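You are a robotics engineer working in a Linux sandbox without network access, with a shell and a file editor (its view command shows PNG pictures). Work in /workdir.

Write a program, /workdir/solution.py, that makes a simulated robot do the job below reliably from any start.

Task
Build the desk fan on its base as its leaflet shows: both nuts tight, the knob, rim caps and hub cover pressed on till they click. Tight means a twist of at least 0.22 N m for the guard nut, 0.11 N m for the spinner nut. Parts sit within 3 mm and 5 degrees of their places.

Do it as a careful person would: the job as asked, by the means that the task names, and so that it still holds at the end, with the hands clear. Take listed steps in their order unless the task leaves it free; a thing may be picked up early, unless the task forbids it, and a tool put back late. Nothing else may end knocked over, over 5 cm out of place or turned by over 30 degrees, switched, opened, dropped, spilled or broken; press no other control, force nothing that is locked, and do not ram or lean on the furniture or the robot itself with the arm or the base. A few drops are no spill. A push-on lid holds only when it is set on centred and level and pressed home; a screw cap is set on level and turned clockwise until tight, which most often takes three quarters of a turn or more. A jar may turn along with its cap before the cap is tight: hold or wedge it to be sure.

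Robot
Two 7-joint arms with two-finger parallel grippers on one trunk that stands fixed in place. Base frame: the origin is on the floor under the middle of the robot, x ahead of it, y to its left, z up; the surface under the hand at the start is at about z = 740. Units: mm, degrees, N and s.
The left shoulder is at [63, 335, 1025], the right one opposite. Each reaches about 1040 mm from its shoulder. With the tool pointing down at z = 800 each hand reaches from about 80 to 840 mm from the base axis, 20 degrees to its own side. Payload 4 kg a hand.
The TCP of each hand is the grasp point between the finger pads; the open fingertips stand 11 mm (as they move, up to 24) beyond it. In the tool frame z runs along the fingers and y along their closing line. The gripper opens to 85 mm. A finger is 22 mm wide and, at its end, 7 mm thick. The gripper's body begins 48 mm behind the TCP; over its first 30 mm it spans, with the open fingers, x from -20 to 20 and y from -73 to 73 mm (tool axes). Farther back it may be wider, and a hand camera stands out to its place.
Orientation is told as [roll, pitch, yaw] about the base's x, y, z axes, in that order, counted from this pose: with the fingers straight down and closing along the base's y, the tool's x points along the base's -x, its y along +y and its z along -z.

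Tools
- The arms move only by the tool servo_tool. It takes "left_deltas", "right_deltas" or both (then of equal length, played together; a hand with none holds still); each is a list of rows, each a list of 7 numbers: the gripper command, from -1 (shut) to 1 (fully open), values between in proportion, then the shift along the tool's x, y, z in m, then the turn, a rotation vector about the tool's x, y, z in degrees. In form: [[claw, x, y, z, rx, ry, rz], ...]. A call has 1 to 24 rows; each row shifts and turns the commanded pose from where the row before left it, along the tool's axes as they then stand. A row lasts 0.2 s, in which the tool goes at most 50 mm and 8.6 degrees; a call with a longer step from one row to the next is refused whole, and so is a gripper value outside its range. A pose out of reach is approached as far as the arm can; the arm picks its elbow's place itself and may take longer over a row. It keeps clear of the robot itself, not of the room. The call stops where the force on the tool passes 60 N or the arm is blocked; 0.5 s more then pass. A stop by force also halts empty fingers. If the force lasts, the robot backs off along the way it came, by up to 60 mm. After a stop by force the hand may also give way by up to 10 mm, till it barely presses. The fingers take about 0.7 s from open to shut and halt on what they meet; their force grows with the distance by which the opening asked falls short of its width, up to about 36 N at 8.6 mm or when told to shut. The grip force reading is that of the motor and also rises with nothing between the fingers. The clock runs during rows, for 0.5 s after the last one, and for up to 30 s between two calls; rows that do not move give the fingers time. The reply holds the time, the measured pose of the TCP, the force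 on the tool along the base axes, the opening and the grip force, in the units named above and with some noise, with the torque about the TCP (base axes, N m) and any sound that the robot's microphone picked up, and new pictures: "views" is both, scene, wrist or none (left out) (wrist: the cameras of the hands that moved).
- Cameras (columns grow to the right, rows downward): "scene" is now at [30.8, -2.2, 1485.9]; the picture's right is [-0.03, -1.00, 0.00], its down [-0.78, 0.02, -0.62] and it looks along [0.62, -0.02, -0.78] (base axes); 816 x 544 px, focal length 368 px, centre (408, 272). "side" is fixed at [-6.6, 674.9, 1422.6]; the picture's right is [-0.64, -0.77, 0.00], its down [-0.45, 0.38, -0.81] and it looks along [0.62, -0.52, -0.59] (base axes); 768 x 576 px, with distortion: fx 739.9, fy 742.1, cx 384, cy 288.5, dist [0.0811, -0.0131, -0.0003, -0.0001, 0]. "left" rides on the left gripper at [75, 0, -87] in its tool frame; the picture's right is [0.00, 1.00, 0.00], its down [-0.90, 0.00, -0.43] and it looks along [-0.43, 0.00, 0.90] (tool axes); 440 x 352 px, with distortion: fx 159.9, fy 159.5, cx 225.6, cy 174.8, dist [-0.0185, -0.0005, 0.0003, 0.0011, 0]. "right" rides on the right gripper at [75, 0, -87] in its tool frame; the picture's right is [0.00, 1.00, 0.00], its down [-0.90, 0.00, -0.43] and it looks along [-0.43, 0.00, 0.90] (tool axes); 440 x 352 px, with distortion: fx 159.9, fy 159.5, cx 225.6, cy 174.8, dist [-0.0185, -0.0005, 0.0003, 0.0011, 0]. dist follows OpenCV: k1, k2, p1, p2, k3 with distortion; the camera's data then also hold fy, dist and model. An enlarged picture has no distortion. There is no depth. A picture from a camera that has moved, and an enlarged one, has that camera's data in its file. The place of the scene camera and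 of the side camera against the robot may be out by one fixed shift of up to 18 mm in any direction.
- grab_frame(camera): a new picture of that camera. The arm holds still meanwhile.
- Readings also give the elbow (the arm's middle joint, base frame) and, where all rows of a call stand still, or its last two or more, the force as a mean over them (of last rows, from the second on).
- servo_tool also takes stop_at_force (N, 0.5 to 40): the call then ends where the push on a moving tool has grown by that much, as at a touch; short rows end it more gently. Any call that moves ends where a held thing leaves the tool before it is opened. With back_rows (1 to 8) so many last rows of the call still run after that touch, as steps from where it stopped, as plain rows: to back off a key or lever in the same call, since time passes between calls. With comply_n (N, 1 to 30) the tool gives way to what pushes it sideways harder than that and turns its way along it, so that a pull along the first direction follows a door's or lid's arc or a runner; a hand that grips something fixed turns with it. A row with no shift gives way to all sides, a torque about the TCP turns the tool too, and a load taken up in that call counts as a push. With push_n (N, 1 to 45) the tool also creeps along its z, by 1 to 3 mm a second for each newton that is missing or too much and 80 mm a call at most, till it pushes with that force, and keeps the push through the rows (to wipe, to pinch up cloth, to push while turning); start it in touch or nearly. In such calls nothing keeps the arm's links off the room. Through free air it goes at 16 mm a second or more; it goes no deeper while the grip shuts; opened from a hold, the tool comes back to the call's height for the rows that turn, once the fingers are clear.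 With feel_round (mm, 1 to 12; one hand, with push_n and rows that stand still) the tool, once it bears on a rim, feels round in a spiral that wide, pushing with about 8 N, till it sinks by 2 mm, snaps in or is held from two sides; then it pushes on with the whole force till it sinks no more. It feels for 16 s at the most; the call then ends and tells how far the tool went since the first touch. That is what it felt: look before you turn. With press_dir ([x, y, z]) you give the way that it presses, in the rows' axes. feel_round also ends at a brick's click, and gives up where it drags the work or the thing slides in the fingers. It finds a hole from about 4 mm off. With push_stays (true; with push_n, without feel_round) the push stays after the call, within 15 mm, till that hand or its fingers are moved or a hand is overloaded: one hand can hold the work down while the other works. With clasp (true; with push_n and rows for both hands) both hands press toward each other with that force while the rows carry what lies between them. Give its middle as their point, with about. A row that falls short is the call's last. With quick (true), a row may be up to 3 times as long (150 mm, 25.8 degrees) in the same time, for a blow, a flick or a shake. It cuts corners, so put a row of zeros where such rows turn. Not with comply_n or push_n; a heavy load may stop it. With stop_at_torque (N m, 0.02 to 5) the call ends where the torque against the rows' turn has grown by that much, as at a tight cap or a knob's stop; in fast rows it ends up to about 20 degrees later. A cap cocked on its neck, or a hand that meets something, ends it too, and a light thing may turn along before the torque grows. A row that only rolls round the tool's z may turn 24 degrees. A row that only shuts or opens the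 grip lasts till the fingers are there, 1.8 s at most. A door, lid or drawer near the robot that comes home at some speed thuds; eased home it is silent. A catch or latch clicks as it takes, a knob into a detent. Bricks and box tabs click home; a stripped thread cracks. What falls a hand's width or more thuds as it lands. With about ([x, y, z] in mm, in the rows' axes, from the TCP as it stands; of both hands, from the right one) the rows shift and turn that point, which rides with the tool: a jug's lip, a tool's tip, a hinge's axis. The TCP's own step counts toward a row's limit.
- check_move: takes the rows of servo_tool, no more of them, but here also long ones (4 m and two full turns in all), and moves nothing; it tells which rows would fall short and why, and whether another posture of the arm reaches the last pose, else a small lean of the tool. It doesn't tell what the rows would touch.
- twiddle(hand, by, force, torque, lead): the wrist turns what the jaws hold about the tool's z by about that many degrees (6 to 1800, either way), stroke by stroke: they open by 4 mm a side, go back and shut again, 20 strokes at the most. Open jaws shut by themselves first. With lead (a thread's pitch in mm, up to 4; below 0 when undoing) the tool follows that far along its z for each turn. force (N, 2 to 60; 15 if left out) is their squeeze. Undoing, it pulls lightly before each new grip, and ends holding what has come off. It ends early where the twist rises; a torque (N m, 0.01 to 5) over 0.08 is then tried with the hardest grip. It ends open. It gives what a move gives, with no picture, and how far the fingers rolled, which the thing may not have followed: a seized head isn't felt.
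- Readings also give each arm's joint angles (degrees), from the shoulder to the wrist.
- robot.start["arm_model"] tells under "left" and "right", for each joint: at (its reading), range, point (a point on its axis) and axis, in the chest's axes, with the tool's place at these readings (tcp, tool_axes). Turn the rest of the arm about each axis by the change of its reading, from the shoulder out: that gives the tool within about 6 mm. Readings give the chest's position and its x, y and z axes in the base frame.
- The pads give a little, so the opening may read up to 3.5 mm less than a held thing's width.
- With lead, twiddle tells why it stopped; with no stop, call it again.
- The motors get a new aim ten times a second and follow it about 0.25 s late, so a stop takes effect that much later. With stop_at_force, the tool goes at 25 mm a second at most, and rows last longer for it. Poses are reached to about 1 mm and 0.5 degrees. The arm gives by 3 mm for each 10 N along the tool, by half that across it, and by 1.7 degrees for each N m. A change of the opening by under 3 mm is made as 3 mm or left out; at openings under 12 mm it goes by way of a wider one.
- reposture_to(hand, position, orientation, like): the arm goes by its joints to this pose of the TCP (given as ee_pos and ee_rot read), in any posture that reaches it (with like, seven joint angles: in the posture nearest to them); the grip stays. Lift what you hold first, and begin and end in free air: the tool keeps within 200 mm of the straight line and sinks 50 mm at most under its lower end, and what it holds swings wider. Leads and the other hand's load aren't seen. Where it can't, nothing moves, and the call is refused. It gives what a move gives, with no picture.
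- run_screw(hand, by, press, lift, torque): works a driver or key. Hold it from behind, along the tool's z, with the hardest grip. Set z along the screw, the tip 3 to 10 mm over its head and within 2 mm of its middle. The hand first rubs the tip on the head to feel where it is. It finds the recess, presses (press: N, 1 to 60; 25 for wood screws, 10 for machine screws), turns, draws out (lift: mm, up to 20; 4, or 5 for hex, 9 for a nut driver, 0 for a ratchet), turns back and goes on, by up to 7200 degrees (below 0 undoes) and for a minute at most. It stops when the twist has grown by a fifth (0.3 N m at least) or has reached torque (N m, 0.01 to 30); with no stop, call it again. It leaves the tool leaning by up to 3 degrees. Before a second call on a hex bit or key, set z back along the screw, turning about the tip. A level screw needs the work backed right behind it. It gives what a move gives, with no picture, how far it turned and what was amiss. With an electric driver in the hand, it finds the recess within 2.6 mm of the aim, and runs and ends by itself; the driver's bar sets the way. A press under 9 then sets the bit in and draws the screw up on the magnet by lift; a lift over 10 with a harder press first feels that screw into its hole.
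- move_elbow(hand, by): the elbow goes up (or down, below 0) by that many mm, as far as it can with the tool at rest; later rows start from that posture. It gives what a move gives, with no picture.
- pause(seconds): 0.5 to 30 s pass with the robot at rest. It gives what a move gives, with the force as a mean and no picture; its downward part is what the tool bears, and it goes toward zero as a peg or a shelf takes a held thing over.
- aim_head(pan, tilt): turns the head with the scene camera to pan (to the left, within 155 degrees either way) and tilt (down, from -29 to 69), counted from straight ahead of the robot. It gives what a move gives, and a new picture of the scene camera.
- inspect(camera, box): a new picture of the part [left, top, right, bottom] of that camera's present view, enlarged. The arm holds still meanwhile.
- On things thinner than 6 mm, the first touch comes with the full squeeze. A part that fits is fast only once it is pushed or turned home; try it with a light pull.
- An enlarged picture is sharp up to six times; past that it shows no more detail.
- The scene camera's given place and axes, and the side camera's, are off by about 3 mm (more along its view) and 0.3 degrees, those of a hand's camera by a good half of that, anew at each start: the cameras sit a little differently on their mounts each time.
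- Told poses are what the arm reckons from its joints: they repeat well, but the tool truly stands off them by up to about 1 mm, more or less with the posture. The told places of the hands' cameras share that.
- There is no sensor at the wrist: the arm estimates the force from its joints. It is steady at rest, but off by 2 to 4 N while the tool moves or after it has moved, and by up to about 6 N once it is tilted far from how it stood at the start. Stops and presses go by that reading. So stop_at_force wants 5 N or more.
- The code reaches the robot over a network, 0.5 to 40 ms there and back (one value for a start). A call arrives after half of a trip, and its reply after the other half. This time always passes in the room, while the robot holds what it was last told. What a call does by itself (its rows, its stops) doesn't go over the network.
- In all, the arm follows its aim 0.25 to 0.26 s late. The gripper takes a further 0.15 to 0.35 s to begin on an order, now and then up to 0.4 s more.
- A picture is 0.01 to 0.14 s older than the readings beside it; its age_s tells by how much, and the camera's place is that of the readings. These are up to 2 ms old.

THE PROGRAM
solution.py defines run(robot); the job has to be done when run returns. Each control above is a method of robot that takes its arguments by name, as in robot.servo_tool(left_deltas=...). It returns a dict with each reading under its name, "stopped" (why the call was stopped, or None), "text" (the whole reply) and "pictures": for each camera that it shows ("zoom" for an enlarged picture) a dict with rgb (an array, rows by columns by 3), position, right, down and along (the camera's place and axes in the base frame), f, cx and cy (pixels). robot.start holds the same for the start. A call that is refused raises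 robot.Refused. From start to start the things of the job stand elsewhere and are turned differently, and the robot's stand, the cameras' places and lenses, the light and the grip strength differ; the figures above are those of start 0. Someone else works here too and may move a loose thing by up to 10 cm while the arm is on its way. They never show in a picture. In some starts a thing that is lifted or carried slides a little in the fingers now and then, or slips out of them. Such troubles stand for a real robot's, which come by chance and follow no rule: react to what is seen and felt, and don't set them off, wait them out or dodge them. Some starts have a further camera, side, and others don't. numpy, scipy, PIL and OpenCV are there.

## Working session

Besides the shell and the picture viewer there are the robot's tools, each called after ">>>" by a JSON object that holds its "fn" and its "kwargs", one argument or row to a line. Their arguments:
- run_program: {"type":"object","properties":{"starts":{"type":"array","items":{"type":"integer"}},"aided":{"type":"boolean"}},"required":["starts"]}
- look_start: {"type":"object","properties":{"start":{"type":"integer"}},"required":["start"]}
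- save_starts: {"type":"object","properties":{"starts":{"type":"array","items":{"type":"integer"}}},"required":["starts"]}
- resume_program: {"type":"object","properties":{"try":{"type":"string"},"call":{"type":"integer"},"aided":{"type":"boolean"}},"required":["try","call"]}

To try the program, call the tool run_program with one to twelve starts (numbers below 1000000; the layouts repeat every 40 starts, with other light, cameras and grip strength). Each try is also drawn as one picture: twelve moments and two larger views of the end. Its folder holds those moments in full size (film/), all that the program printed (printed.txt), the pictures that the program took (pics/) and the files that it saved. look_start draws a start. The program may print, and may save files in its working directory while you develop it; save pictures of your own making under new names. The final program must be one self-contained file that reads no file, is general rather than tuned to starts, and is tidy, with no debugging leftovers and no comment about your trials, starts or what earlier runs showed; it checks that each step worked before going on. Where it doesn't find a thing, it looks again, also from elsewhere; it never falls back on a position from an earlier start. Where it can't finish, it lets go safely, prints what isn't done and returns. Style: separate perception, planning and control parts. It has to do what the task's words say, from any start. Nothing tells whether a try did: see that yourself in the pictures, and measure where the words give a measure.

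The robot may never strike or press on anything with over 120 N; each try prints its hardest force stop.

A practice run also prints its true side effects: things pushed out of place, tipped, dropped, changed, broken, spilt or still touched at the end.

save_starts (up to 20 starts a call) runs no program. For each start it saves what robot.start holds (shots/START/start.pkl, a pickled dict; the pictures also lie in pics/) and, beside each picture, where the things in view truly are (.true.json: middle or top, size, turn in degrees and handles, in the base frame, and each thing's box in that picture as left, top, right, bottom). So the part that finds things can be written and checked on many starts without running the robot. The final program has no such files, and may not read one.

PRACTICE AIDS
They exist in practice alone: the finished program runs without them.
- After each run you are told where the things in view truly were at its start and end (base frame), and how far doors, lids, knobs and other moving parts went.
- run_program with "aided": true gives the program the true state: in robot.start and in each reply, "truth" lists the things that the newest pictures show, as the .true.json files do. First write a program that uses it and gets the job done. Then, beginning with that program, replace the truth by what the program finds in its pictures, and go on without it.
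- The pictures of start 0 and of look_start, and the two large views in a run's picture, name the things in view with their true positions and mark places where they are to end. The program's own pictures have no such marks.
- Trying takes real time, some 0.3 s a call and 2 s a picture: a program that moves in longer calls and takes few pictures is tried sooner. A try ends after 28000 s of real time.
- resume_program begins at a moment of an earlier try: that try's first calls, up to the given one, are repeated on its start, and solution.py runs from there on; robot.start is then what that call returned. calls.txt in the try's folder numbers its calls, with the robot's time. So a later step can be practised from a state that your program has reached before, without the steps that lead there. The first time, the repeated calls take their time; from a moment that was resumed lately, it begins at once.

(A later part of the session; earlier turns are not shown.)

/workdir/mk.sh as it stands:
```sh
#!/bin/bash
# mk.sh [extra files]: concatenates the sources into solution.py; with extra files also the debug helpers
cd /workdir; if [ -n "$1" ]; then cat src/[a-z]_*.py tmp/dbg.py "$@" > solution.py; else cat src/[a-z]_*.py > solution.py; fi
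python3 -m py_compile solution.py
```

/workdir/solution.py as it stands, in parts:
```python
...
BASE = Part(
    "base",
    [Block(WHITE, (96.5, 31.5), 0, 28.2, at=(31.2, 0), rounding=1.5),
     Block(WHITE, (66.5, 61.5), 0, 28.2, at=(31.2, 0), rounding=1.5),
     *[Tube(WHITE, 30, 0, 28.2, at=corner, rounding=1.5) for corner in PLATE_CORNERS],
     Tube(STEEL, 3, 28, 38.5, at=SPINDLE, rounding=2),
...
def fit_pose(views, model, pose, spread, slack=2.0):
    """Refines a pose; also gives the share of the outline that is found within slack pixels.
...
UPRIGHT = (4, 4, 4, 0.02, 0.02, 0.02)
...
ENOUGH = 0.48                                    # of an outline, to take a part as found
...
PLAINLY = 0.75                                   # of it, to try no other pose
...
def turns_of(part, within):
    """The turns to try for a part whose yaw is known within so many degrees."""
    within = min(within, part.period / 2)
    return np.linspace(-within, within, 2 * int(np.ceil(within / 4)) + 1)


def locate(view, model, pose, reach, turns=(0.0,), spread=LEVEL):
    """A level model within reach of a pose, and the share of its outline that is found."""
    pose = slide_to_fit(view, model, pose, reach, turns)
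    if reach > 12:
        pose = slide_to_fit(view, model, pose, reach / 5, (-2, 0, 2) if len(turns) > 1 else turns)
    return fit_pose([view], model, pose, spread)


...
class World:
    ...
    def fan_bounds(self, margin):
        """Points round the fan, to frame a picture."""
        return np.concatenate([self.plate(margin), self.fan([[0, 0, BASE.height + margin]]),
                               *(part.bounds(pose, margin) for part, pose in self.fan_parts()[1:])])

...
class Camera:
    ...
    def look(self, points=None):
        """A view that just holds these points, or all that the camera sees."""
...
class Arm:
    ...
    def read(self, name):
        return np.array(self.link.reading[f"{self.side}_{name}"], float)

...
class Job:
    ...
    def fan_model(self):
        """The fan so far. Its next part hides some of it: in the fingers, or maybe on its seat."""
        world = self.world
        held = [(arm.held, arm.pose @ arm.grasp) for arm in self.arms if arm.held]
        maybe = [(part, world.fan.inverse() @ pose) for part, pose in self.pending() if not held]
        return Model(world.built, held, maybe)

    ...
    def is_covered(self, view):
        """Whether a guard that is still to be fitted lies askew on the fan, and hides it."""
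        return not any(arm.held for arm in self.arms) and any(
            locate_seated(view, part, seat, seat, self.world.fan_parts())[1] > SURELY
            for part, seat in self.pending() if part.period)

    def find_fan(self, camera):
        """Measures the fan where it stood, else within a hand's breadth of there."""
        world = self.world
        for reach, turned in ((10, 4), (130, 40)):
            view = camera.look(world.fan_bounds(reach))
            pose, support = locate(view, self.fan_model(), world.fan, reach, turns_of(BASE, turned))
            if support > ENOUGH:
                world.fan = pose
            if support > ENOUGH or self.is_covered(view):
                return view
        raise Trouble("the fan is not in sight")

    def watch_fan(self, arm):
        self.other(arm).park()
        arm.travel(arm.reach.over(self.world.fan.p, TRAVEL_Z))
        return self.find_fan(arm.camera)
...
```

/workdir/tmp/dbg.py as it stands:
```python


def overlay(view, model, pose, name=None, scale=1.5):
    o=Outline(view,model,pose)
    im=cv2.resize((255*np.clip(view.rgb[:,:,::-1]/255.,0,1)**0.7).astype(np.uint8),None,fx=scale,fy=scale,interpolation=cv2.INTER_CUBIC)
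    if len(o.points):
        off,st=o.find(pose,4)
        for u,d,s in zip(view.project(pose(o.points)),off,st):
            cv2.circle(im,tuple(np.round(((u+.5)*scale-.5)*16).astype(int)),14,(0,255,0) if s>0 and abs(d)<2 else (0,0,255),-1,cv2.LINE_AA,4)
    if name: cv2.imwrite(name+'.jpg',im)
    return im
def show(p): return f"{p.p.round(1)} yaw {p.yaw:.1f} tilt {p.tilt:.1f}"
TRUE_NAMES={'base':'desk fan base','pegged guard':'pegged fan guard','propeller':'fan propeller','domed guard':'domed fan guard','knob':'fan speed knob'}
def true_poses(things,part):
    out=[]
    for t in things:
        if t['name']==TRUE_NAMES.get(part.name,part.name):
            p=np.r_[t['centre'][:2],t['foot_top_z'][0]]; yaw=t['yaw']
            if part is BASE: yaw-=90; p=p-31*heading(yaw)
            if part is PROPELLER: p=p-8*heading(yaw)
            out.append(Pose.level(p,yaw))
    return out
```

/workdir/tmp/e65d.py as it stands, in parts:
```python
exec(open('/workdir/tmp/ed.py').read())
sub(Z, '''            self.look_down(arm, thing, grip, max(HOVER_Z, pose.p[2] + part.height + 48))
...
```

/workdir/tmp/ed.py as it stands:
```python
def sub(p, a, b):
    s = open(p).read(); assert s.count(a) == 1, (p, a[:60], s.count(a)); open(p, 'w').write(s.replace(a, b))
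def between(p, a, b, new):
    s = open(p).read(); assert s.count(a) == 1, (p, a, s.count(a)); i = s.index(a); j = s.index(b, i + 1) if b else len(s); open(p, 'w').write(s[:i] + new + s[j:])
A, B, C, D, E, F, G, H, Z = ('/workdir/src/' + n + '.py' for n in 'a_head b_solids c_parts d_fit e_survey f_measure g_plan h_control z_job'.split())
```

View /workdir/tmp/o.png

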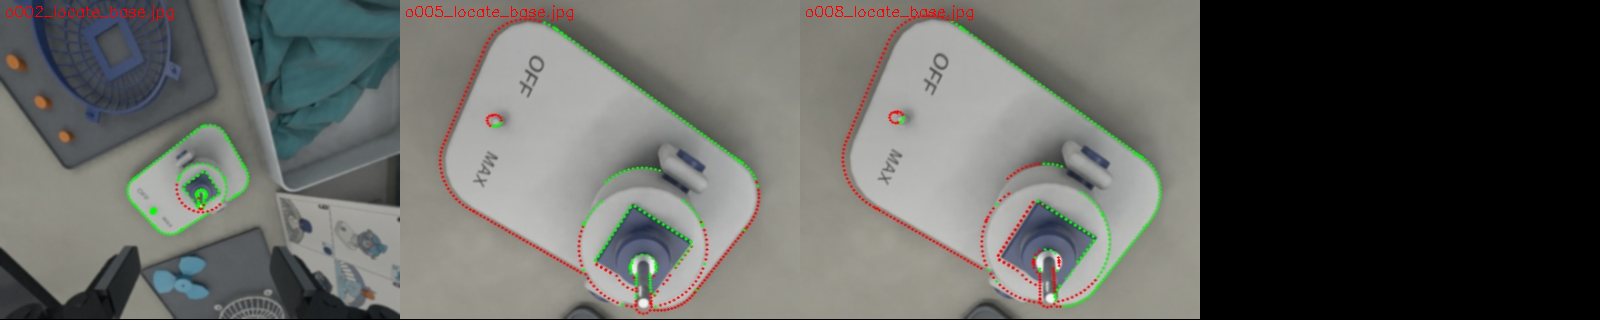

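```bash
cd /workdir; cat > tmp/e66.py <<'E'
exec(open('/workdir/tmp/ed.py').read())
sub(Z, '''        """Measures the fan where it stood, else within a hand's breadth of there."""
        world = self.world
        for reach, turned in ((10, 4), (130, 40)):
            view = camera.look(world.fan_bounds(reach))
            pose, support = locate(view, self.fan_model(), world.fan, reach, turns_of(BASE, turned))
            if support > ENOUGH:
                world.fan = pose
            if support > ENOUGH or self.is_covered(view):
                return view
''', '''        """Measures the fan where it stood, else within a hand's breadth of there.

        A camera whose place is not yet set right may show it too high or too low.
        """
        world = self.world
        for reach, turned in ((10, 4), (130, 40)):
            view, model = camera.look(world.fan_bounds(reach)), self.fan_model()
            pose, support = locate(view, model, world.fan, reach, turns_of(BASE, turned))
            found = support > ENOUGH or fit_pose([view], model, pose, UPRIGHT)[1] > PLAINLY
            if found:
                world.fan = pose
            if found or self.is_covered(view):
                return view
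''')
E
python3 tmp/e66.py && ./mk.sh && cp solution.py bak/solution_082.py && cp -r src bak/src_082; awk 'length>100' solution.py; grep -n "pickle\|_log\|open(" solution.py; diff bak/solution_077.py solution.py | grep -c '^[<>]'; python3 -m pyflakes solution.py 2>&1 | head
```

```text
94
python3.13: No module named pyflakes
```

>>> {"fn": "run_program", "kwargs": {
  "starts": [124,396,397,398]
}}

```text
start 124: the program ran to its end; ended at 816 s after 402 calls; force stops 0; side effects: none; picture: runs/082_start124/film.png
truly, at the start (base frame, mm): desk fan base middle [633.0, 71.0, 818.0], turned -78.0 degrees; pegged fan guard middle [621.0, 281.0, 770.0], turned -90.0 degrees; fan propeller middle [533.0, -135.0, 757.0], turned -78.0 degrees; domed fan guard middle [635.0, -308.0, 767.0], turned -89.0 degrees; guard nut middle [675.0, 421.0, 750.0], turned -90.0 degrees; spinner nut middle [605.0, 421.0, 751.0], turned -90.0 degrees; rim cap middle [488.0, 365.0, 751.0], turned -90.0 degrees; rim cap middle [489.0, 315.0, 751.0], turned -90.0 degrees; rim cap middle [489.0, 265.0, 751.0], turned -90.0 degrees; rim cap middle [489.0, 215.0, 751.0], turned -90.0 degrees; hub cover middle [509.0, -356.0, 752.0], turned 177.0 degrees; fan speed knob middle [474.0, 527.0, 748.0], turned 132.0 degrees; fan nuts tray middle [591.0, 321.0, 745.0], turned -90.0 degrees; fan blade tray middle [591.0, -236.0, 745.0], turned -89.0 degrees
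truly, at the end (base frame, mm): desk fan base middle [391.0, 18.0, 818.0], turned -77.0 degrees; pegged fan guard middle [421.0, 25.0, 866.0], turned -77.0 degrees; fan propeller middle [426.0, 18.0, 874.0], turned -57.0 degrees; domed fan guard middle [422.0, 25.0, 899.0], turned -77.0 degrees; guard nut middle [422.0, 25.0, 851.0], turned -155.0 degrees; spinner nut middle [422.0, 25.0, 895.0], turned -144.0 degrees; rim cap middle [345.0, 73.0, 890.0], turned -120.0 degrees; rim cap middle [469.0, 101.0, 890.0], turned -29.0 degrees; rim cap middle [498.0, -23.0, 890.0], turned -110.0 degrees; rim cap middle [374.0, -51.0, 890.0], turned 144.0 degrees; hub cover middle [422.0, 25.0, 919.0], turned -130.0 degrees; fan speed knob middle [319.0, 2.0, 776.0], turned 73.0 degrees; stock card middle [90.0, -567.0, 851.0], turned -176.0 degrees; fan nuts tray middle [591.0, 321.0, 745.0], turned -90.0 degrees
Fitted the knob.
Fitted the pegged guard.
Fitted the guard nut.
Fitted the propeller.
Fitted the spinner nut.
Fitted the domed guard.
Fitted the rim cap.
Fitted the rim cap.
Fitted the rim cap.
Fitted the rim cap.
Fitted the hub cover.

start 396: the program ran to its end; ended at 795 s after 394 calls; force stops 0; side effects: none; picture: runs/082_start396/film.png
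truly, at the start (base frame, mm): desk fan base middle [641.0, 66.0, 818.0], turned -95.0 degrees; pegged fan guard middle [641.0, 285.0, 770.0], turned -90.0 degrees; fan propeller middle [535.0, -165.0, 757.0], turned -87.0 degrees; domed fan guard middle [641.0, -309.0, 767.0], turned -87.0 degrees; guard nut middle [696.0, 425.0, 750.0], turned -90.0 degrees; spinner nut middle [626.0, 425.0, 751.0], turned -90.0 degrees; rim cap middle [509.0, 370.0, 751.0], turned -90.0 degrees; rim cap middle [509.0, 320.0, 751.0], turned -90.0 degrees; rim cap middle [509.0, 270.0, 751.0], turned -90.0 degrees; rim cap middle [509.0, 220.0, 751.0], turned -90.0 degrees; hub cover middle [482.0, -361.0, 752.0], turned -9.0 degrees; fan speed knob middle [476.0, 538.0, 748.0], turned -134.0 degrees; fan blade tray middle [594.0, -239.0, 745.0], turned -87.0 degrees; fan nuts tray middle [611.0, 325.0, 745.0], turned -90.0 degrees; desk fan leaflet middle [862.0, -248.0, 873.0], turned -91.0 degrees
truly, at the end (base frame, mm): desk fan base middle [453.0, 29.0, 818.0], turned -95.0 degrees; pegged fan guard middle [484.0, 26.0, 866.0], turned -95.0 degrees; fan propeller middle [486.0, 20.0, 874.0], turned -70.0 degrees; domed fan guard middle [484.0, 26.0, 899.0], turned -95.0 degrees; guard nut middle [483.0, 26.0, 851.0], turned -149.0 degrees; spinner nut middle [483.0, 26.0, 895.0], turned -126.0 degrees; rim cap middle [426.0, 95.0, 890.0], turned -131.0 degrees; rim cap middle [553.0, 84.0, 890.0], turned -44.0 degrees; rim cap middle [542.0, -43.0, 890.0], turned -122.0 degrees; rim cap middle [415.0, -32.0, 890.0], turned -35.0 degrees; hub cover middle [484.0, 26.0, 919.0], turned 33.0 degrees; fan speed knob middle [379.0, 36.0, 776.0], turned 148.0 degrees; stock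 card middle [90.0, -567.0, 851.0], turned -176.0 degrees; fan nuts tray middle [611.0, 325.0, 745.0], turned -90.0 degrees
Fitted the knob.
Fitted the pegged guard.
Fitted the guard nut.
Fitted the propeller.
Fitted the spinner nut.
Fitted the domed guard.
Fitted the rim cap.
Fitted the rim cap.
Fitted the rim cap.
Fitted the rim cap.
Fitted the hub cover.

start 397: the program ran to its end; ended at 839 s after 400 calls; force stops 0; side effects: none; picture: runs/082_start397/film.png
truly, at the start (base frame, mm): desk fan base middle [653.0, -17.0, 818.0], turned -84.0 degrees; pegged fan guard middle [691.0, 185.0, 770.0], turned -90.0 degrees; fan propeller middle [596.0, -221.0, 757.0], turned -94.0 degrees; domed fan guard middle [682.0, -377.0, 767.0], turned -94.0 degrees; guard nut middle [746.0, 325.0, 750.0], turned -90.0 degrees; spinner nut middle [676.0, 325.0, 751.0], turned -90.0 degrees; rim cap middle [559.0, 270.0, 751.0], turned -90.0 degrees; rim cap middle [559.0, 220.0, 751.0], turned -90.0 degrees; rim cap middle [559.0, 170.0, 751.0], turned -90.0 degrees; rim cap middle [559.0, 120.0, 751.0], turned -90.0 degrees; hub cover middle [557.0, -386.0, 752.0], turned 0.0 degrees; fan speed knob middle [387.0, 267.0, 748.0], turned -172.0 degrees; fan blade tray middle [645.0, -302.0, 745.0], turned -94.0 degrees; fan nuts tray middle [661.0, 225.0, 745.0], turned -90.0 degrees
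truly, at the end (base frame, mm): desk fan base middle [454.0, -56.0, 818.0], turned -84.0 degrees; pegged fan guard middle [484.0, -53.0, 866.0], turned -85.0 degrees; fan propeller middle [492.0, -52.0, 874.0], turned 8.0 degrees; domed fan guard middle [485.0, -53.0, 899.0], turned -86.0 degrees; guard nut middle [484.0, -53.0, 851.0], turned -143.0 degrees; spinner nut middle [484.0, -53.0, 895.0], turned -130.0 degrees; rim cap middle [416.0, 5.0, 890.0], turned -124.0 degrees; rim cap middle [543.0, 16.0, 890.0], turned -29.0 degrees; rim cap middle [553.0, -111.0, 890.0], turned -113.0 degrees; rim cap middle [426.0, -121.0, 890.0], turned 162.0 degrees; hub cover middle [485.0, -53.0, 919.0], turned 42.0 degrees; fan speed knob middle [380.0, -63.0, 776.0], turned 154.0 degrees; stock card middle [140.0, -667.0, 851.0], turned -176.0 degrees
Fitted the knob.
Fitted the pegged guard.
Fitted the guard nut.
Fitted the propeller.
Fitted the spinner nut.
Fitted the domed guard.
Fitted the rim cap.
Fitted the rim cap.
Fitted the rim cap.
Fitted the rim cap.
Fitted the hub cover.

start 398: the program ran to its end; ended at 832 s after 419 calls; force stops 0; side effects: none; picture: runs/082_start398/film.png
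truly, at the start (base frame, mm): desk fan base middle [624.0, -31.0, 818.0], turned -103.0 degrees; pegged fan guard middle [641.0, 185.0, 770.0], turned -90.0 degrees; fan propeller middle [549.0, -235.0, 757.0], turned -89.0 degrees; domed fan guard middle [650.0, -392.0, 767.0], turned 1.0 degrees; guard nut middle [696.0, 325.0, 750.0], turned -90.0 degrees; spinner nut middle [626.0, 325.0, 751.0], turned -90.0 degrees; rim cap middle [509.0, 270.0, 751.0], turned -90.0 degrees; rim cap middle [509.0, 220.0, 751.0], turned -90.0 degrees; rim cap middle [509.0, 170.0, 751.0], turned -90.0 degrees; rim cap middle [509.0, 120.0, 751.0], turned -90.0 degrees; hub cover middle [515.0, -346.0, 752.0], turned -15.0 degrees; fan speed knob middle [505.0, 414.0, 748.0], turned -111.0 degrees; fan nuts tray middle [611.0, 225.0, 745.0], turned -90.0 degrees; fan blade tray middle [606.0, -311.0, 745.0], turned -89.0 degrees
truly, at the end (base frame, mm): desk fan base middle [417.0, -61.0, 818.0], turned -103.0 degrees; pegged fan guard middle [447.0, -68.0, 866.0], turned -103.0 degrees; fan propeller middle [450.0, -75.0, 874.0], turned -68.0 degrees; domed fan guard middle [447.0, -68.0, 899.0], turned 77.0 degrees; guard nut middle [447.0, -68.0, 851.0], turned -136.0 degrees; spinner nut middle [447.0, -68.0, 895.0], turned -133.0 degrees; rim cap middle [399.0, 9.0, 890.0], turned -145.0 degrees; rim cap middle [523.0, -20.0, 890.0], turned -49.0 degrees; rim cap middle [495.0, -144.0, 890.0], turned -144.0 degrees; rim cap middle [371.0, -115.0, 890.0], turned -27.0 degrees; hub cover middle [447.0, -68.0, 919.0], turned 23.0 degrees; fan speed knob middle [345.0, -44.0, 776.0], turned -172.0 degrees; stock card middle [90.0, -667.0, 851.0], turned -176.0 degrees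; fan blade tray middle [606.0, -311.0, 745.0], turned -89.0 degrees
Trouble: the fingers did not get the knob.
Fitted the knob.
Fitted the pegged guard.
Fitted the guard nut.
Fitted the propeller.
Fitted the spinner nut.
Fitted the domed guard.
Fitted the rim cap.
Fitted the rim cap.
Fitted the rim cap.
Fitted the rim cap.
Fitted the hub cover.
```

```bash
cd /workdir; cmp solution.py bak/solution_082.py && echo "clean build in place"; ls -l --time-style=full-iso runs/082_start*/film.png | awk '{print $7,$9}'
```

```text
clean build in place
00:00:00.000000000 runs/082_start124/film.png
00:00:00.000000000 runs/082_start396/film.png
00:00:00.000000000 runs/082_start397/film.png
00:00:00.000000000 runs/082_start398/film.png
```

```bash
cd /workdir; for d in 073_start360 073_start371 075_start372 075_start383 079_start384 079_start395 080_start386 081_start120 081_start127 082_start124 082_start396 082_start397 082_start398; do stat -c '%z %n' runs/$d/printed.txt | cut -c12-19,36-; done; stat -c '%z %n' bak/solution_073.py bak/solution_075.py bak/solution_082.py | cut -c12-19,36-
```

```text
20:30:20 runs/073_start360/printed.txt
20:32:54 runs/073_start371/printed.txt
21:11:23 runs/075_start372/printed.txt
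21:11:05 runs/075_start383/printed.txt
23:17:53 runs/079_start384/printed.txt
23:15:14 runs/079_start395/printed.txt
01:44:27 runs/080_start386/printed.txt
03:27:55 runs/081_start120/printed.txt
01:57:26 runs/081_start127/printed.txt
04:35:34 runs/082_start124/printed.txt
04:37:14 runs/082_start396/printed.txt
04:36:31 runs/082_start397/printed.txt
04:37:33 runs/082_start398/printed.txt
20:01:36 bak/solution_073.py
20:39:16 bak/solution_075.py
04:07:41 bak/solution_082.py
```

>>> {"fn": "run_program", "kwargs": {
  "starts": [399,400,401,402,403,404,405]
}}

```text
start 399: the program ran to its end; ended at 833 s after 407 calls; force stops 0; side effects: none; picture: runs/083_start399/film.png
truly, at the start (base frame, mm): desk fan base middle [603.0, -101.0, 818.0], turned -93.0 degrees; pegged fan guard middle [608.0, 140.0, 770.0], turned -94.0 degrees; fan propeller middle [546.0, -301.0, 757.0], turned -93.0 degrees; domed fan guard middle [636.0, -456.0, 767.0], turned -93.0 degrees; guard nut middle [673.0, 276.0, 750.0], turned -94.0 degrees; spinner nut middle [603.0, 281.0, 751.0], turned -94.0 degrees; rim cap middle [483.0, 234.0, 751.0], turned -94.0 degrees; rim cap middle [479.0, 185.0, 751.0], turned -94.0 degrees; rim cap middle [476.0, 135.0, 751.0], turned -94.0 degrees; rim cap middle [472.0, 85.0, 751.0], turned -94.0 degrees; hub cover middle [712.0, -265.0, 752.0], turned 163.0 degrees; fan speed knob middle [515.0, 314.0, 752.0], turned -59.0 degrees; fan blade tray middle [597.0, -381.0, 745.0], turned -93.0 degrees; fan nuts tray middle [581.0, 182.0, 745.0], turned -94.0 degrees
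truly, at the end (base frame, mm): desk fan base middle [404.0, -99.0, 818.0], turned -93.0 degrees; pegged fan guard middle [435.0, -101.0, 866.0], turned -93.0 degrees; fan propeller middle [437.0, -109.0, 874.0], turned -75.0 degrees; domed fan guard middle [435.0, -101.0, 899.0], turned -92.0 degrees; guard nut middle [435.0, -101.0, 851.0], turned -133.0 degrees; spinner nut middle [435.0, -101.0, 895.0], turned -132.0 degrees; rim cap middle [374.0, -35.0, 890.0], turned -129.0 degrees; rim cap middle [502.0, -41.0, 890.0], turned -32.0 degrees; rim cap middle [496.0, -168.0, 890.0], turned -115.0 degrees; rim cap middle [369.0, -162.0, 890.0], turned 140.0 degrees; hub cover middle [435.0, -101.0, 919.0], turned 34.0 degrees; fan speed knob middle [330.0, -96.0, 776.0], turned 169.0 degrees; fan blade tray middle [597.0, -381.0, 745.0], turned -93.0 degrees
Fitted the knob.
Fitted the pegged guard.
Fitted the guard nut.
Fitted the propeller.
Fitted the spinner nut.
Fitted the domed guard.
Fitted the rim cap.
Fitted the rim cap.
Fitted the rim cap.
Fitted the rim cap.
Fitted the hub cover.

start 400: the program ran to its end; ended at 833 s after 416 calls; force stops 0; side effects: none; picture: runs/083_start400/film.png
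truly, at the start (base frame, mm): desk fan base middle [599.0, 59.0, 818.0], turned -82.0 degrees; pegged fan guard middle [623.0, 307.0, 770.0], turned -82.0 degrees; fan propeller middle [545.0, -171.0, 757.0], turned -91.0 degrees; domed fan guard middle [640.0, -323.0, 767.0], turned -91.0 degrees; guard nut middle [657.0, 453.0, 750.0], turned -82.0 degrees; spinner nut middle [587.0, 443.0, 751.0], turned -82.0 degrees; rim cap middle [480.0, 371.0, 751.0], turned -82.0 degrees; rim cap middle [487.0, 322.0, 751.0], turned -82.0 degrees; rim cap middle [495.0, 273.0, 751.0], turned -82.0 degrees; rim cap middle [502.0, 223.0, 751.0], turned -82.0 degrees; hub cover middle [711.0, -127.0, 752.0], turned -105.0 degrees; fan speed knob middle [474.0, 429.0, 752.0], turned 113.0 degrees; fan blade tray middle [599.0, -250.0, 745.0], turned -91.0 degrees; fan nuts tray middle [587.0, 342.0, 745.0], turned -82.0 degrees; desk fan leaflet middle [881.0, -224.0, 873.0], turned -88.0 degrees
truly, at the end (base frame, mm): desk fan base middle [481.0, 14.0, 818.0], turned -83.0 degrees; pegged fan guard middle [512.0, 18.0, 866.0], turned -82.0 degrees; fan propeller middle [513.0, 11.0, 874.0], turned -77.0 degrees; domed fan guard middle [512.0, 18.0, 899.0], turned -83.0 degrees; guard nut middle [511.0, 18.0, 851.0], turned -130.0 degrees; spinner nut middle [511.0, 18.0, 895.0], turned -129.0 degrees; rim cap middle [440.0, 73.0, 890.0], turned -116.0 degrees; rim cap middle [566.0, 89.0, 890.0], turned -30.0 degrees; rim cap middle [583.0, -37.0, 890.0], turned -104.0 degrees; rim cap middle [457.0, -54.0, 890.0], turned -133.0 degrees; hub cover middle [512.0, 18.0, 919.0], turned 140.0 degrees; fan speed knob middle [407.0, 5.0, 776.0], turned 64.0 degrees;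 stock card middle [90.0, -567.0, 851.0], turned -176.0 degrees; fan nuts tray middle [587.0, 342.0, 745.0], turned -82.0 degrees
Fitted the knob.
Fitted the pegged guard.
Fitted the guard nut.
Fitted the propeller.
Fitted the spinner nut.
Fitted the domed guard.
Trouble: the fingers did not get the rim cap.
Fitted the rim cap.
Fitted the rim cap.
Fitted the rim cap.
Fitted the rim cap.
Fitted the hub cover.

start 401: the program ran to its end; ended at 797 s after 389 calls; force stops 0; side effects: none; picture: runs/083_start401/film.png
truly, at the start (base frame, mm): desk fan base middle [611.0, 68.0, 818.0], turned -83.0 degrees; pegged fan guard middle [619.0, 277.0, 770.0], turned -87.0 degrees; fan propeller middle [561.0, -136.0, 757.0], turned -89.0 degrees; domed fan guard middle [662.0, -283.0, 767.0], turned -89.0 degrees; guard nut middle [665.0, 420.0, 750.0], turned -87.0 degrees; spinner nut middle [596.0, 416.0, 751.0], turned -87.0 degrees; rim cap middle [482.0, 354.0, 751.0], turned -87.0 degrees; rim cap middle [485.0, 304.0, 751.0], turned -87.0 degrees; rim cap middle [488.0, 254.0, 751.0], turned -87.0 degrees; rim cap middle [490.0, 204.0, 751.0], turned -87.0 degrees; hub cover middle [533.0, -302.0, 752.0], turned 40.0 degrees; fan speed knob middle [492.0, 528.0, 748.0], turned -92.0 degrees; fan blade tray middle [617.0, -212.0, 745.0], turned -89.0 degrees; fan nuts tray middle [586.0, 315.0, 745.0], turned -87.0 degrees; desk fan leaflet middle [875.0, -230.0, 873.0], turned -90.0 degrees
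truly, at the end (base frame, mm): desk fan base middle [393.0, 16.0, 818.0], turned -84.0 degrees; pegged fan guard middle [424.0, 19.0, 866.0], turned -84.0 degrees; fan propeller middle [428.0, 12.0, 874.0], turned -60.0 degrees; domed fan guard middle [425.0, 20.0, 899.0], turned -84.0 degrees; guard nut middle [424.0, 19.0, 851.0], turned -135.0 degrees; spinner nut middle [424.0, 19.0, 895.0], turned -134.0 degrees; rim cap middle [354.0, 76.0, 890.0], turned -121.0 degrees; rim cap middle [480.0, 90.0, 890.0], turned -27.0 degrees; rim cap middle [494.0, -37.0, 890.0], turned -119.0 degrees; rim cap middle [368.0, -51.0, 890.0], turned 154.0 degrees; hub cover middle [425.0, 20.0, 919.0], turned 90.0 degrees; fan speed knob middle [320.0, 8.0, 776.0], turned -155.0 degrees; stock card middle [90.0, -567.0, 851.0], turned -176.0 degrees; fan nuts tray middle [586.0, 315.0, 745.0], turned -87.0 degrees
Fitted the knob.
Fitted the pegged guard.
Fitted the guard nut.
Fitted the propeller.
Fitted the spinner nut.
Fitted the domed guard.
Fitted the rim cap.
Fitted the rim cap.
Fitted the rim cap.
Fitted the rim cap.
Fitted the hub cover.

start 402: the program ran to its end; ended at 839 s after 418 calls; force stops 0; side effects: none; picture: runs/083_start402/film.png
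truly, at the start (base frame, mm): desk fan base middle [679.0, 25.0, 818.0], turned -97.0 degrees; pegged fan guard middle [691.0, 235.0, 770.0], turned -90.0 degrees; fan propeller middle [486.0, -182.0, 757.0], turned 36.0 degrees; domed fan guard middle [685.0, -359.0, 767.0], turned -91.0 degrees; guard nut middle [746.0, 375.0, 750.0], turned -90.0 degrees; spinner nut middle [676.0, 375.0, 751.0], turned -90.0 degrees; rim cap middle [559.0, 320.0, 751.0], turned -90.0 degrees; rim cap middle [559.0, 270.0, 751.0], turned -90.0 degrees; rim cap middle [559.0, 220.0, 751.0], turned -90.0 degrees; rim cap middle [559.0, 170.0, 751.0], turned -90.0 degrees; hub cover middle [554.0, -393.0, 752.0], turned -39.0 degrees; fan speed knob middle [586.0, 485.0, 748.0], turned 10.0 degrees; fan blade tray middle [644.0, -286.0, 745.0], turned -91.0 degrees; fan nuts tray middle [661.0, 275.0, 745.0], turned -90.0 degrees
truly, at the end (base frame, mm): desk fan base middle [430.0, 4.0, 818.0], turned -96.0 degrees; pegged fan guard middle [461.0, 1.0, 866.0], turned -96.0 degrees; fan propeller middle [462.0, 9.0, 874.0], turned 80.0 degrees; domed fan guard middle [462.0, 1.0, 899.0], turned -6.0 degrees; guard nut middle [461.0, 1.0, 851.0], turned -133.0 degrees; spinner nut middle [461.0, 1.0, 895.0], turned -126.0 degrees; rim cap middle [404.0, 70.0, 890.0], turned -148.0 degrees; rim cap middle [531.0, 57.0, 890.0], turned -41.0 degrees; rim cap middle [518.0, -69.0, 890.0], turned -133.0 degrees; rim cap middle [391.0, -56.0, 890.0], turned -37.0 degrees; hub cover middle [462.0, 1.0, 919.0], turned 17.0 degrees; fan speed knob middle [357.0, 12.0, 776.0], turned -53.0 degrees; stock card middle [140.0, -617.0, 851.0], turned -176.0 degrees
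Fitted the knob.
Fitted the pegged guard.
Fitted the guard nut.
Fitted the propeller.
Fitted the spinner nut.
Fitted the domed guard.
Fitted the rim cap.
Fitted the rim cap.
Fitted the rim cap.
Fitted the rim cap.
Fitted the hub cover.

start 403: the program ran to its end; ended at 830 s after 402 calls; force stops 0; side effects: none; picture: runs/083_start403/film.png
truly, at the start (base frame, mm): desk fan base middle [720.0, -22.0, 818.0], turned 101.0 degrees; pegged fan guard middle [741.0, 185.0, 770.0], turned -90.0 degrees; fan propeller middle [640.0, -247.0, 757.0], turned -89.0 degrees; domed fan guard middle [739.0, -395.0, 767.0], turned -89.0 degrees; guard nut middle [796.0, 325.0, 750.0], turned -90.0 degrees; spinner nut middle [726.0, 325.0, 751.0], turned -90.0 degrees; rim cap middle [609.0, 270.0, 751.0], turned -90.0 degrees; rim cap middle [609.0, 220.0, 751.0], turned -90.0 degrees; rim cap middle [609.0, 170.0, 751.0], turned -90.0 degrees; rim cap middle [609.0, 120.0, 751.0], turned -90.0 degrees; hub cover middle [583.0, -416.0, 752.0], turned 76.0 degrees; fan speed knob middle [637.0, 416.0, 748.0], turned -131.0 degrees; fan blade tray middle [695.0, -324.0, 745.0], turned -89.0 degrees
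truly, at the end (base frame, mm): desk fan base middle [531.0, -32.0, 818.0], turned 101.0 degrees; pegged fan guard middle [500.0, -38.0, 866.0], turned -79.0 degrees; fan propeller middle [504.0, -45.0, 874.0], turned -59.0 degrees; domed fan guard middle [501.0, -38.0, 899.0], turned 11.0 degrees; guard nut middle [501.0, -38.0, 851.0], turned -127.0 degrees; spinner nut middle [501.0, -38.0, 895.0], turned -124.0 degrees; rim cap middle [575.0, -89.0, 890.0], turned -111.0 degrees; rim cap middle [450.0, -113.0, 890.0], turned 158.0 degrees; rim cap middle [426.0, 12.0, 890.0], turned -111.0 degrees; rim cap middle [551.0, 36.0, 890.0], turned -14.0 degrees; hub cover middle [501.0, -38.0, 919.0], turned 125.0 degrees; fan speed knob middle [604.0, -18.0, 776.0], turned -178.0 degrees; stock card middle [190.0, -667.0, 851.0], turned -176.0 degrees
Fitted the knob.
Fitted the pegged guard.
Fitted the guard nut.
Fitted the propeller.
Fitted the spinner nut.
Fitted the domed guard.
Fitted the rim cap.
Fitted the rim cap.
Fitted the rim cap.
Fitted the rim cap.
Fitted the hub cover.

start 404: the program ran to its end; ended at 869 s after 435 calls; force stops 0; side effects: none; picture: runs/083_start404/film.png
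truly, at the start (base frame, mm): desk fan base middle [633.0, 71.0, 818.0], turned -78.0 degrees; pegged fan guard middle [621.0, 281.0, 770.0], turned -90.0 degrees; fan propeller middle [533.0, -135.0, 757.0], turned -78.0 degrees; domed fan guard middle [635.0, -308.0, 767.0], turned -89.0 degrees; guard nut middle [675.0, 421.0, 750.0], turned -90.0 degrees; spinner nut middle [605.0, 421.0, 751.0], turned -90.0 degrees; rim cap middle [488.0, 365.0, 751.0], turned -90.0 degrees; rim cap middle [489.0, 315.0, 751.0], turned -90.0 degrees; rim cap middle [489.0, 265.0, 751.0], turned -90.0 degrees; rim cap middle [489.0, 215.0, 751.0], turned -90.0 degrees; hub cover middle [509.0, -356.0, 752.0], turned 177.0 degrees; fan speed knob middle [474.0, 527.0, 748.0], turned 132.0 degrees; fan nuts tray middle [591.0, 321.0, 745.0], turned -90.0 degrees; fan blade tray middle [591.0, -236.0, 745.0], turned -89.0 degrees
truly, at the end (base frame, mm): desk fan base middle [393.0, 21.0, 818.0], turned -78.0 degrees; pegged fan guard middle [423.0, 27.0, 866.0], turned -168.0 degrees; fan propeller middle [427.0, 21.0, 874.0], turned -59.0 degrees; domed fan guard middle [423.0, 28.0, 899.0], turned -78.0 degrees; guard nut middle [423.0, 27.0, 851.0], turned -129.0 degrees; spinner nut middle [423.0, 27.0, 895.0], turned -149.0 degrees; rim cap middle [348.0, 77.0, 890.0], turned -132.0 degrees; rim cap middle [473.0, 102.0, 890.0], turned -38.0 degrees; rim cap middle [498.0, -23.0, 890.0], turned -117.0 degrees; rim cap middle [374.0, -48.0, 890.0], turned 155.0 degrees; hub cover middle [423.0, 28.0, 919.0], turned -140.0 degrees; fan speed knob middle [321.0, 5.0, 776.0], turned 78.0 degrees; stock card middle [90.0, -567.0, 851.0], turned -176.0 degrees; fan nuts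 tray middle [591.0, 321.0, 745.0], turned -90.0 degrees
Fitted the knob.
Trouble: the pegged guard is not on its seat.
Fitted the pegged guard.
Fitted the guard nut.
Fitted the propeller.
Fitted the spinner nut.
Fitted the domed guard.
Fitted the rim cap.
Fitted the rim cap.
Fitted the rim cap.
Fitted the rim cap.
Fitted the hub cover.

start 405: the program ran to its end; ended at 806 s after 401 calls; force stops 0; side effects: none; picture: runs/083_start405/film.png
truly, at the start (base frame, mm): desk fan base middle [679.0, 15.0, 818.0], turned 103.0 degrees; pegged fan guard middle [709.0, 267.0, 770.0], turned -87.0 degrees; fan propeller middle [654.0, -214.0, 757.0], turned -97.0 degrees; domed fan guard middle [734.0, -374.0, 767.0], turned -97.0 degrees; guard nut middle [757.0, 409.0, 750.0], turned -87.0 degrees; spinner nut middle [687.0, 406.0, 751.0], turned -87.0 degrees; rim cap middle [573.0, 345.0, 751.0], turned -87.0 degrees; rim cap middle [576.0, 295.0, 751.0], turned -87.0 degrees; rim cap middle [578.0, 245.0, 751.0], turned -87.0 degrees; rim cap middle [581.0, 195.0, 751.0], turned -87.0 degrees; hub cover middle [621.0, -348.0, 752.0], turned 175.0 degrees; fan speed knob middle [581.0, 431.0, 752.0], turned 43.0 degrees; fan blade tray middle [700.0, -298.0, 745.0], turned -97.0 degrees; fan nuts tray middle [677.0, 305.0, 745.0], turned -87.0 degrees
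truly, at the end (base frame, mm): desk fan base middle [559.0, 11.0, 818.0], turned 103.0 degrees; pegged fan guard middle [528.0, 4.0, 866.0], turned -77.0 degrees; fan propeller middle [532.0, -2.0, 874.0], turned -66.0 degrees; domed fan guard middle [529.0, 4.0, 899.0], turned -77.0 degrees; guard nut middle [529.0, 4.0, 851.0], turned -132.0 degrees; spinner nut middle [529.0, 4.0, 895.0], turned -129.0 degrees; rim cap middle [605.0, -44.0, 890.0], turned -115.0 degrees; rim cap middle [480.0, -72.0, 890.0], turned 154.0 degrees; rim cap middle [452.0, 52.0, 890.0], turned -106.0 degrees; rim cap middle [576.0, 80.0, 890.0], turned -19.0 degrees; hub cover middle [529.0, 4.0, 919.0], turned -151.0 degrees; fan speed knob middle [631.0, 27.0, 776.0], turned -80.0 degrees; stock card middle [190.0, -617.0, 851.0], turned -176.0 degrees
Fitted the knob.
Fitted the pegged guard.
Fitted the guard nut.
Fitted the propeller.
Fitted the spinner nut.
Fitted the domed guard.
Fitted the rim cap.
Fitted the rim cap.
Fitted the rim cap.
Fitted the rim cap.
Fitted the hub cover.
```

```bash
cd /workdir; cmp solution.py bak/solution_082.py && cmp solution.py runs/083_start405/solution.py && echo "solution.py is the tested build"
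```

```text
solution.py is the tested build
```

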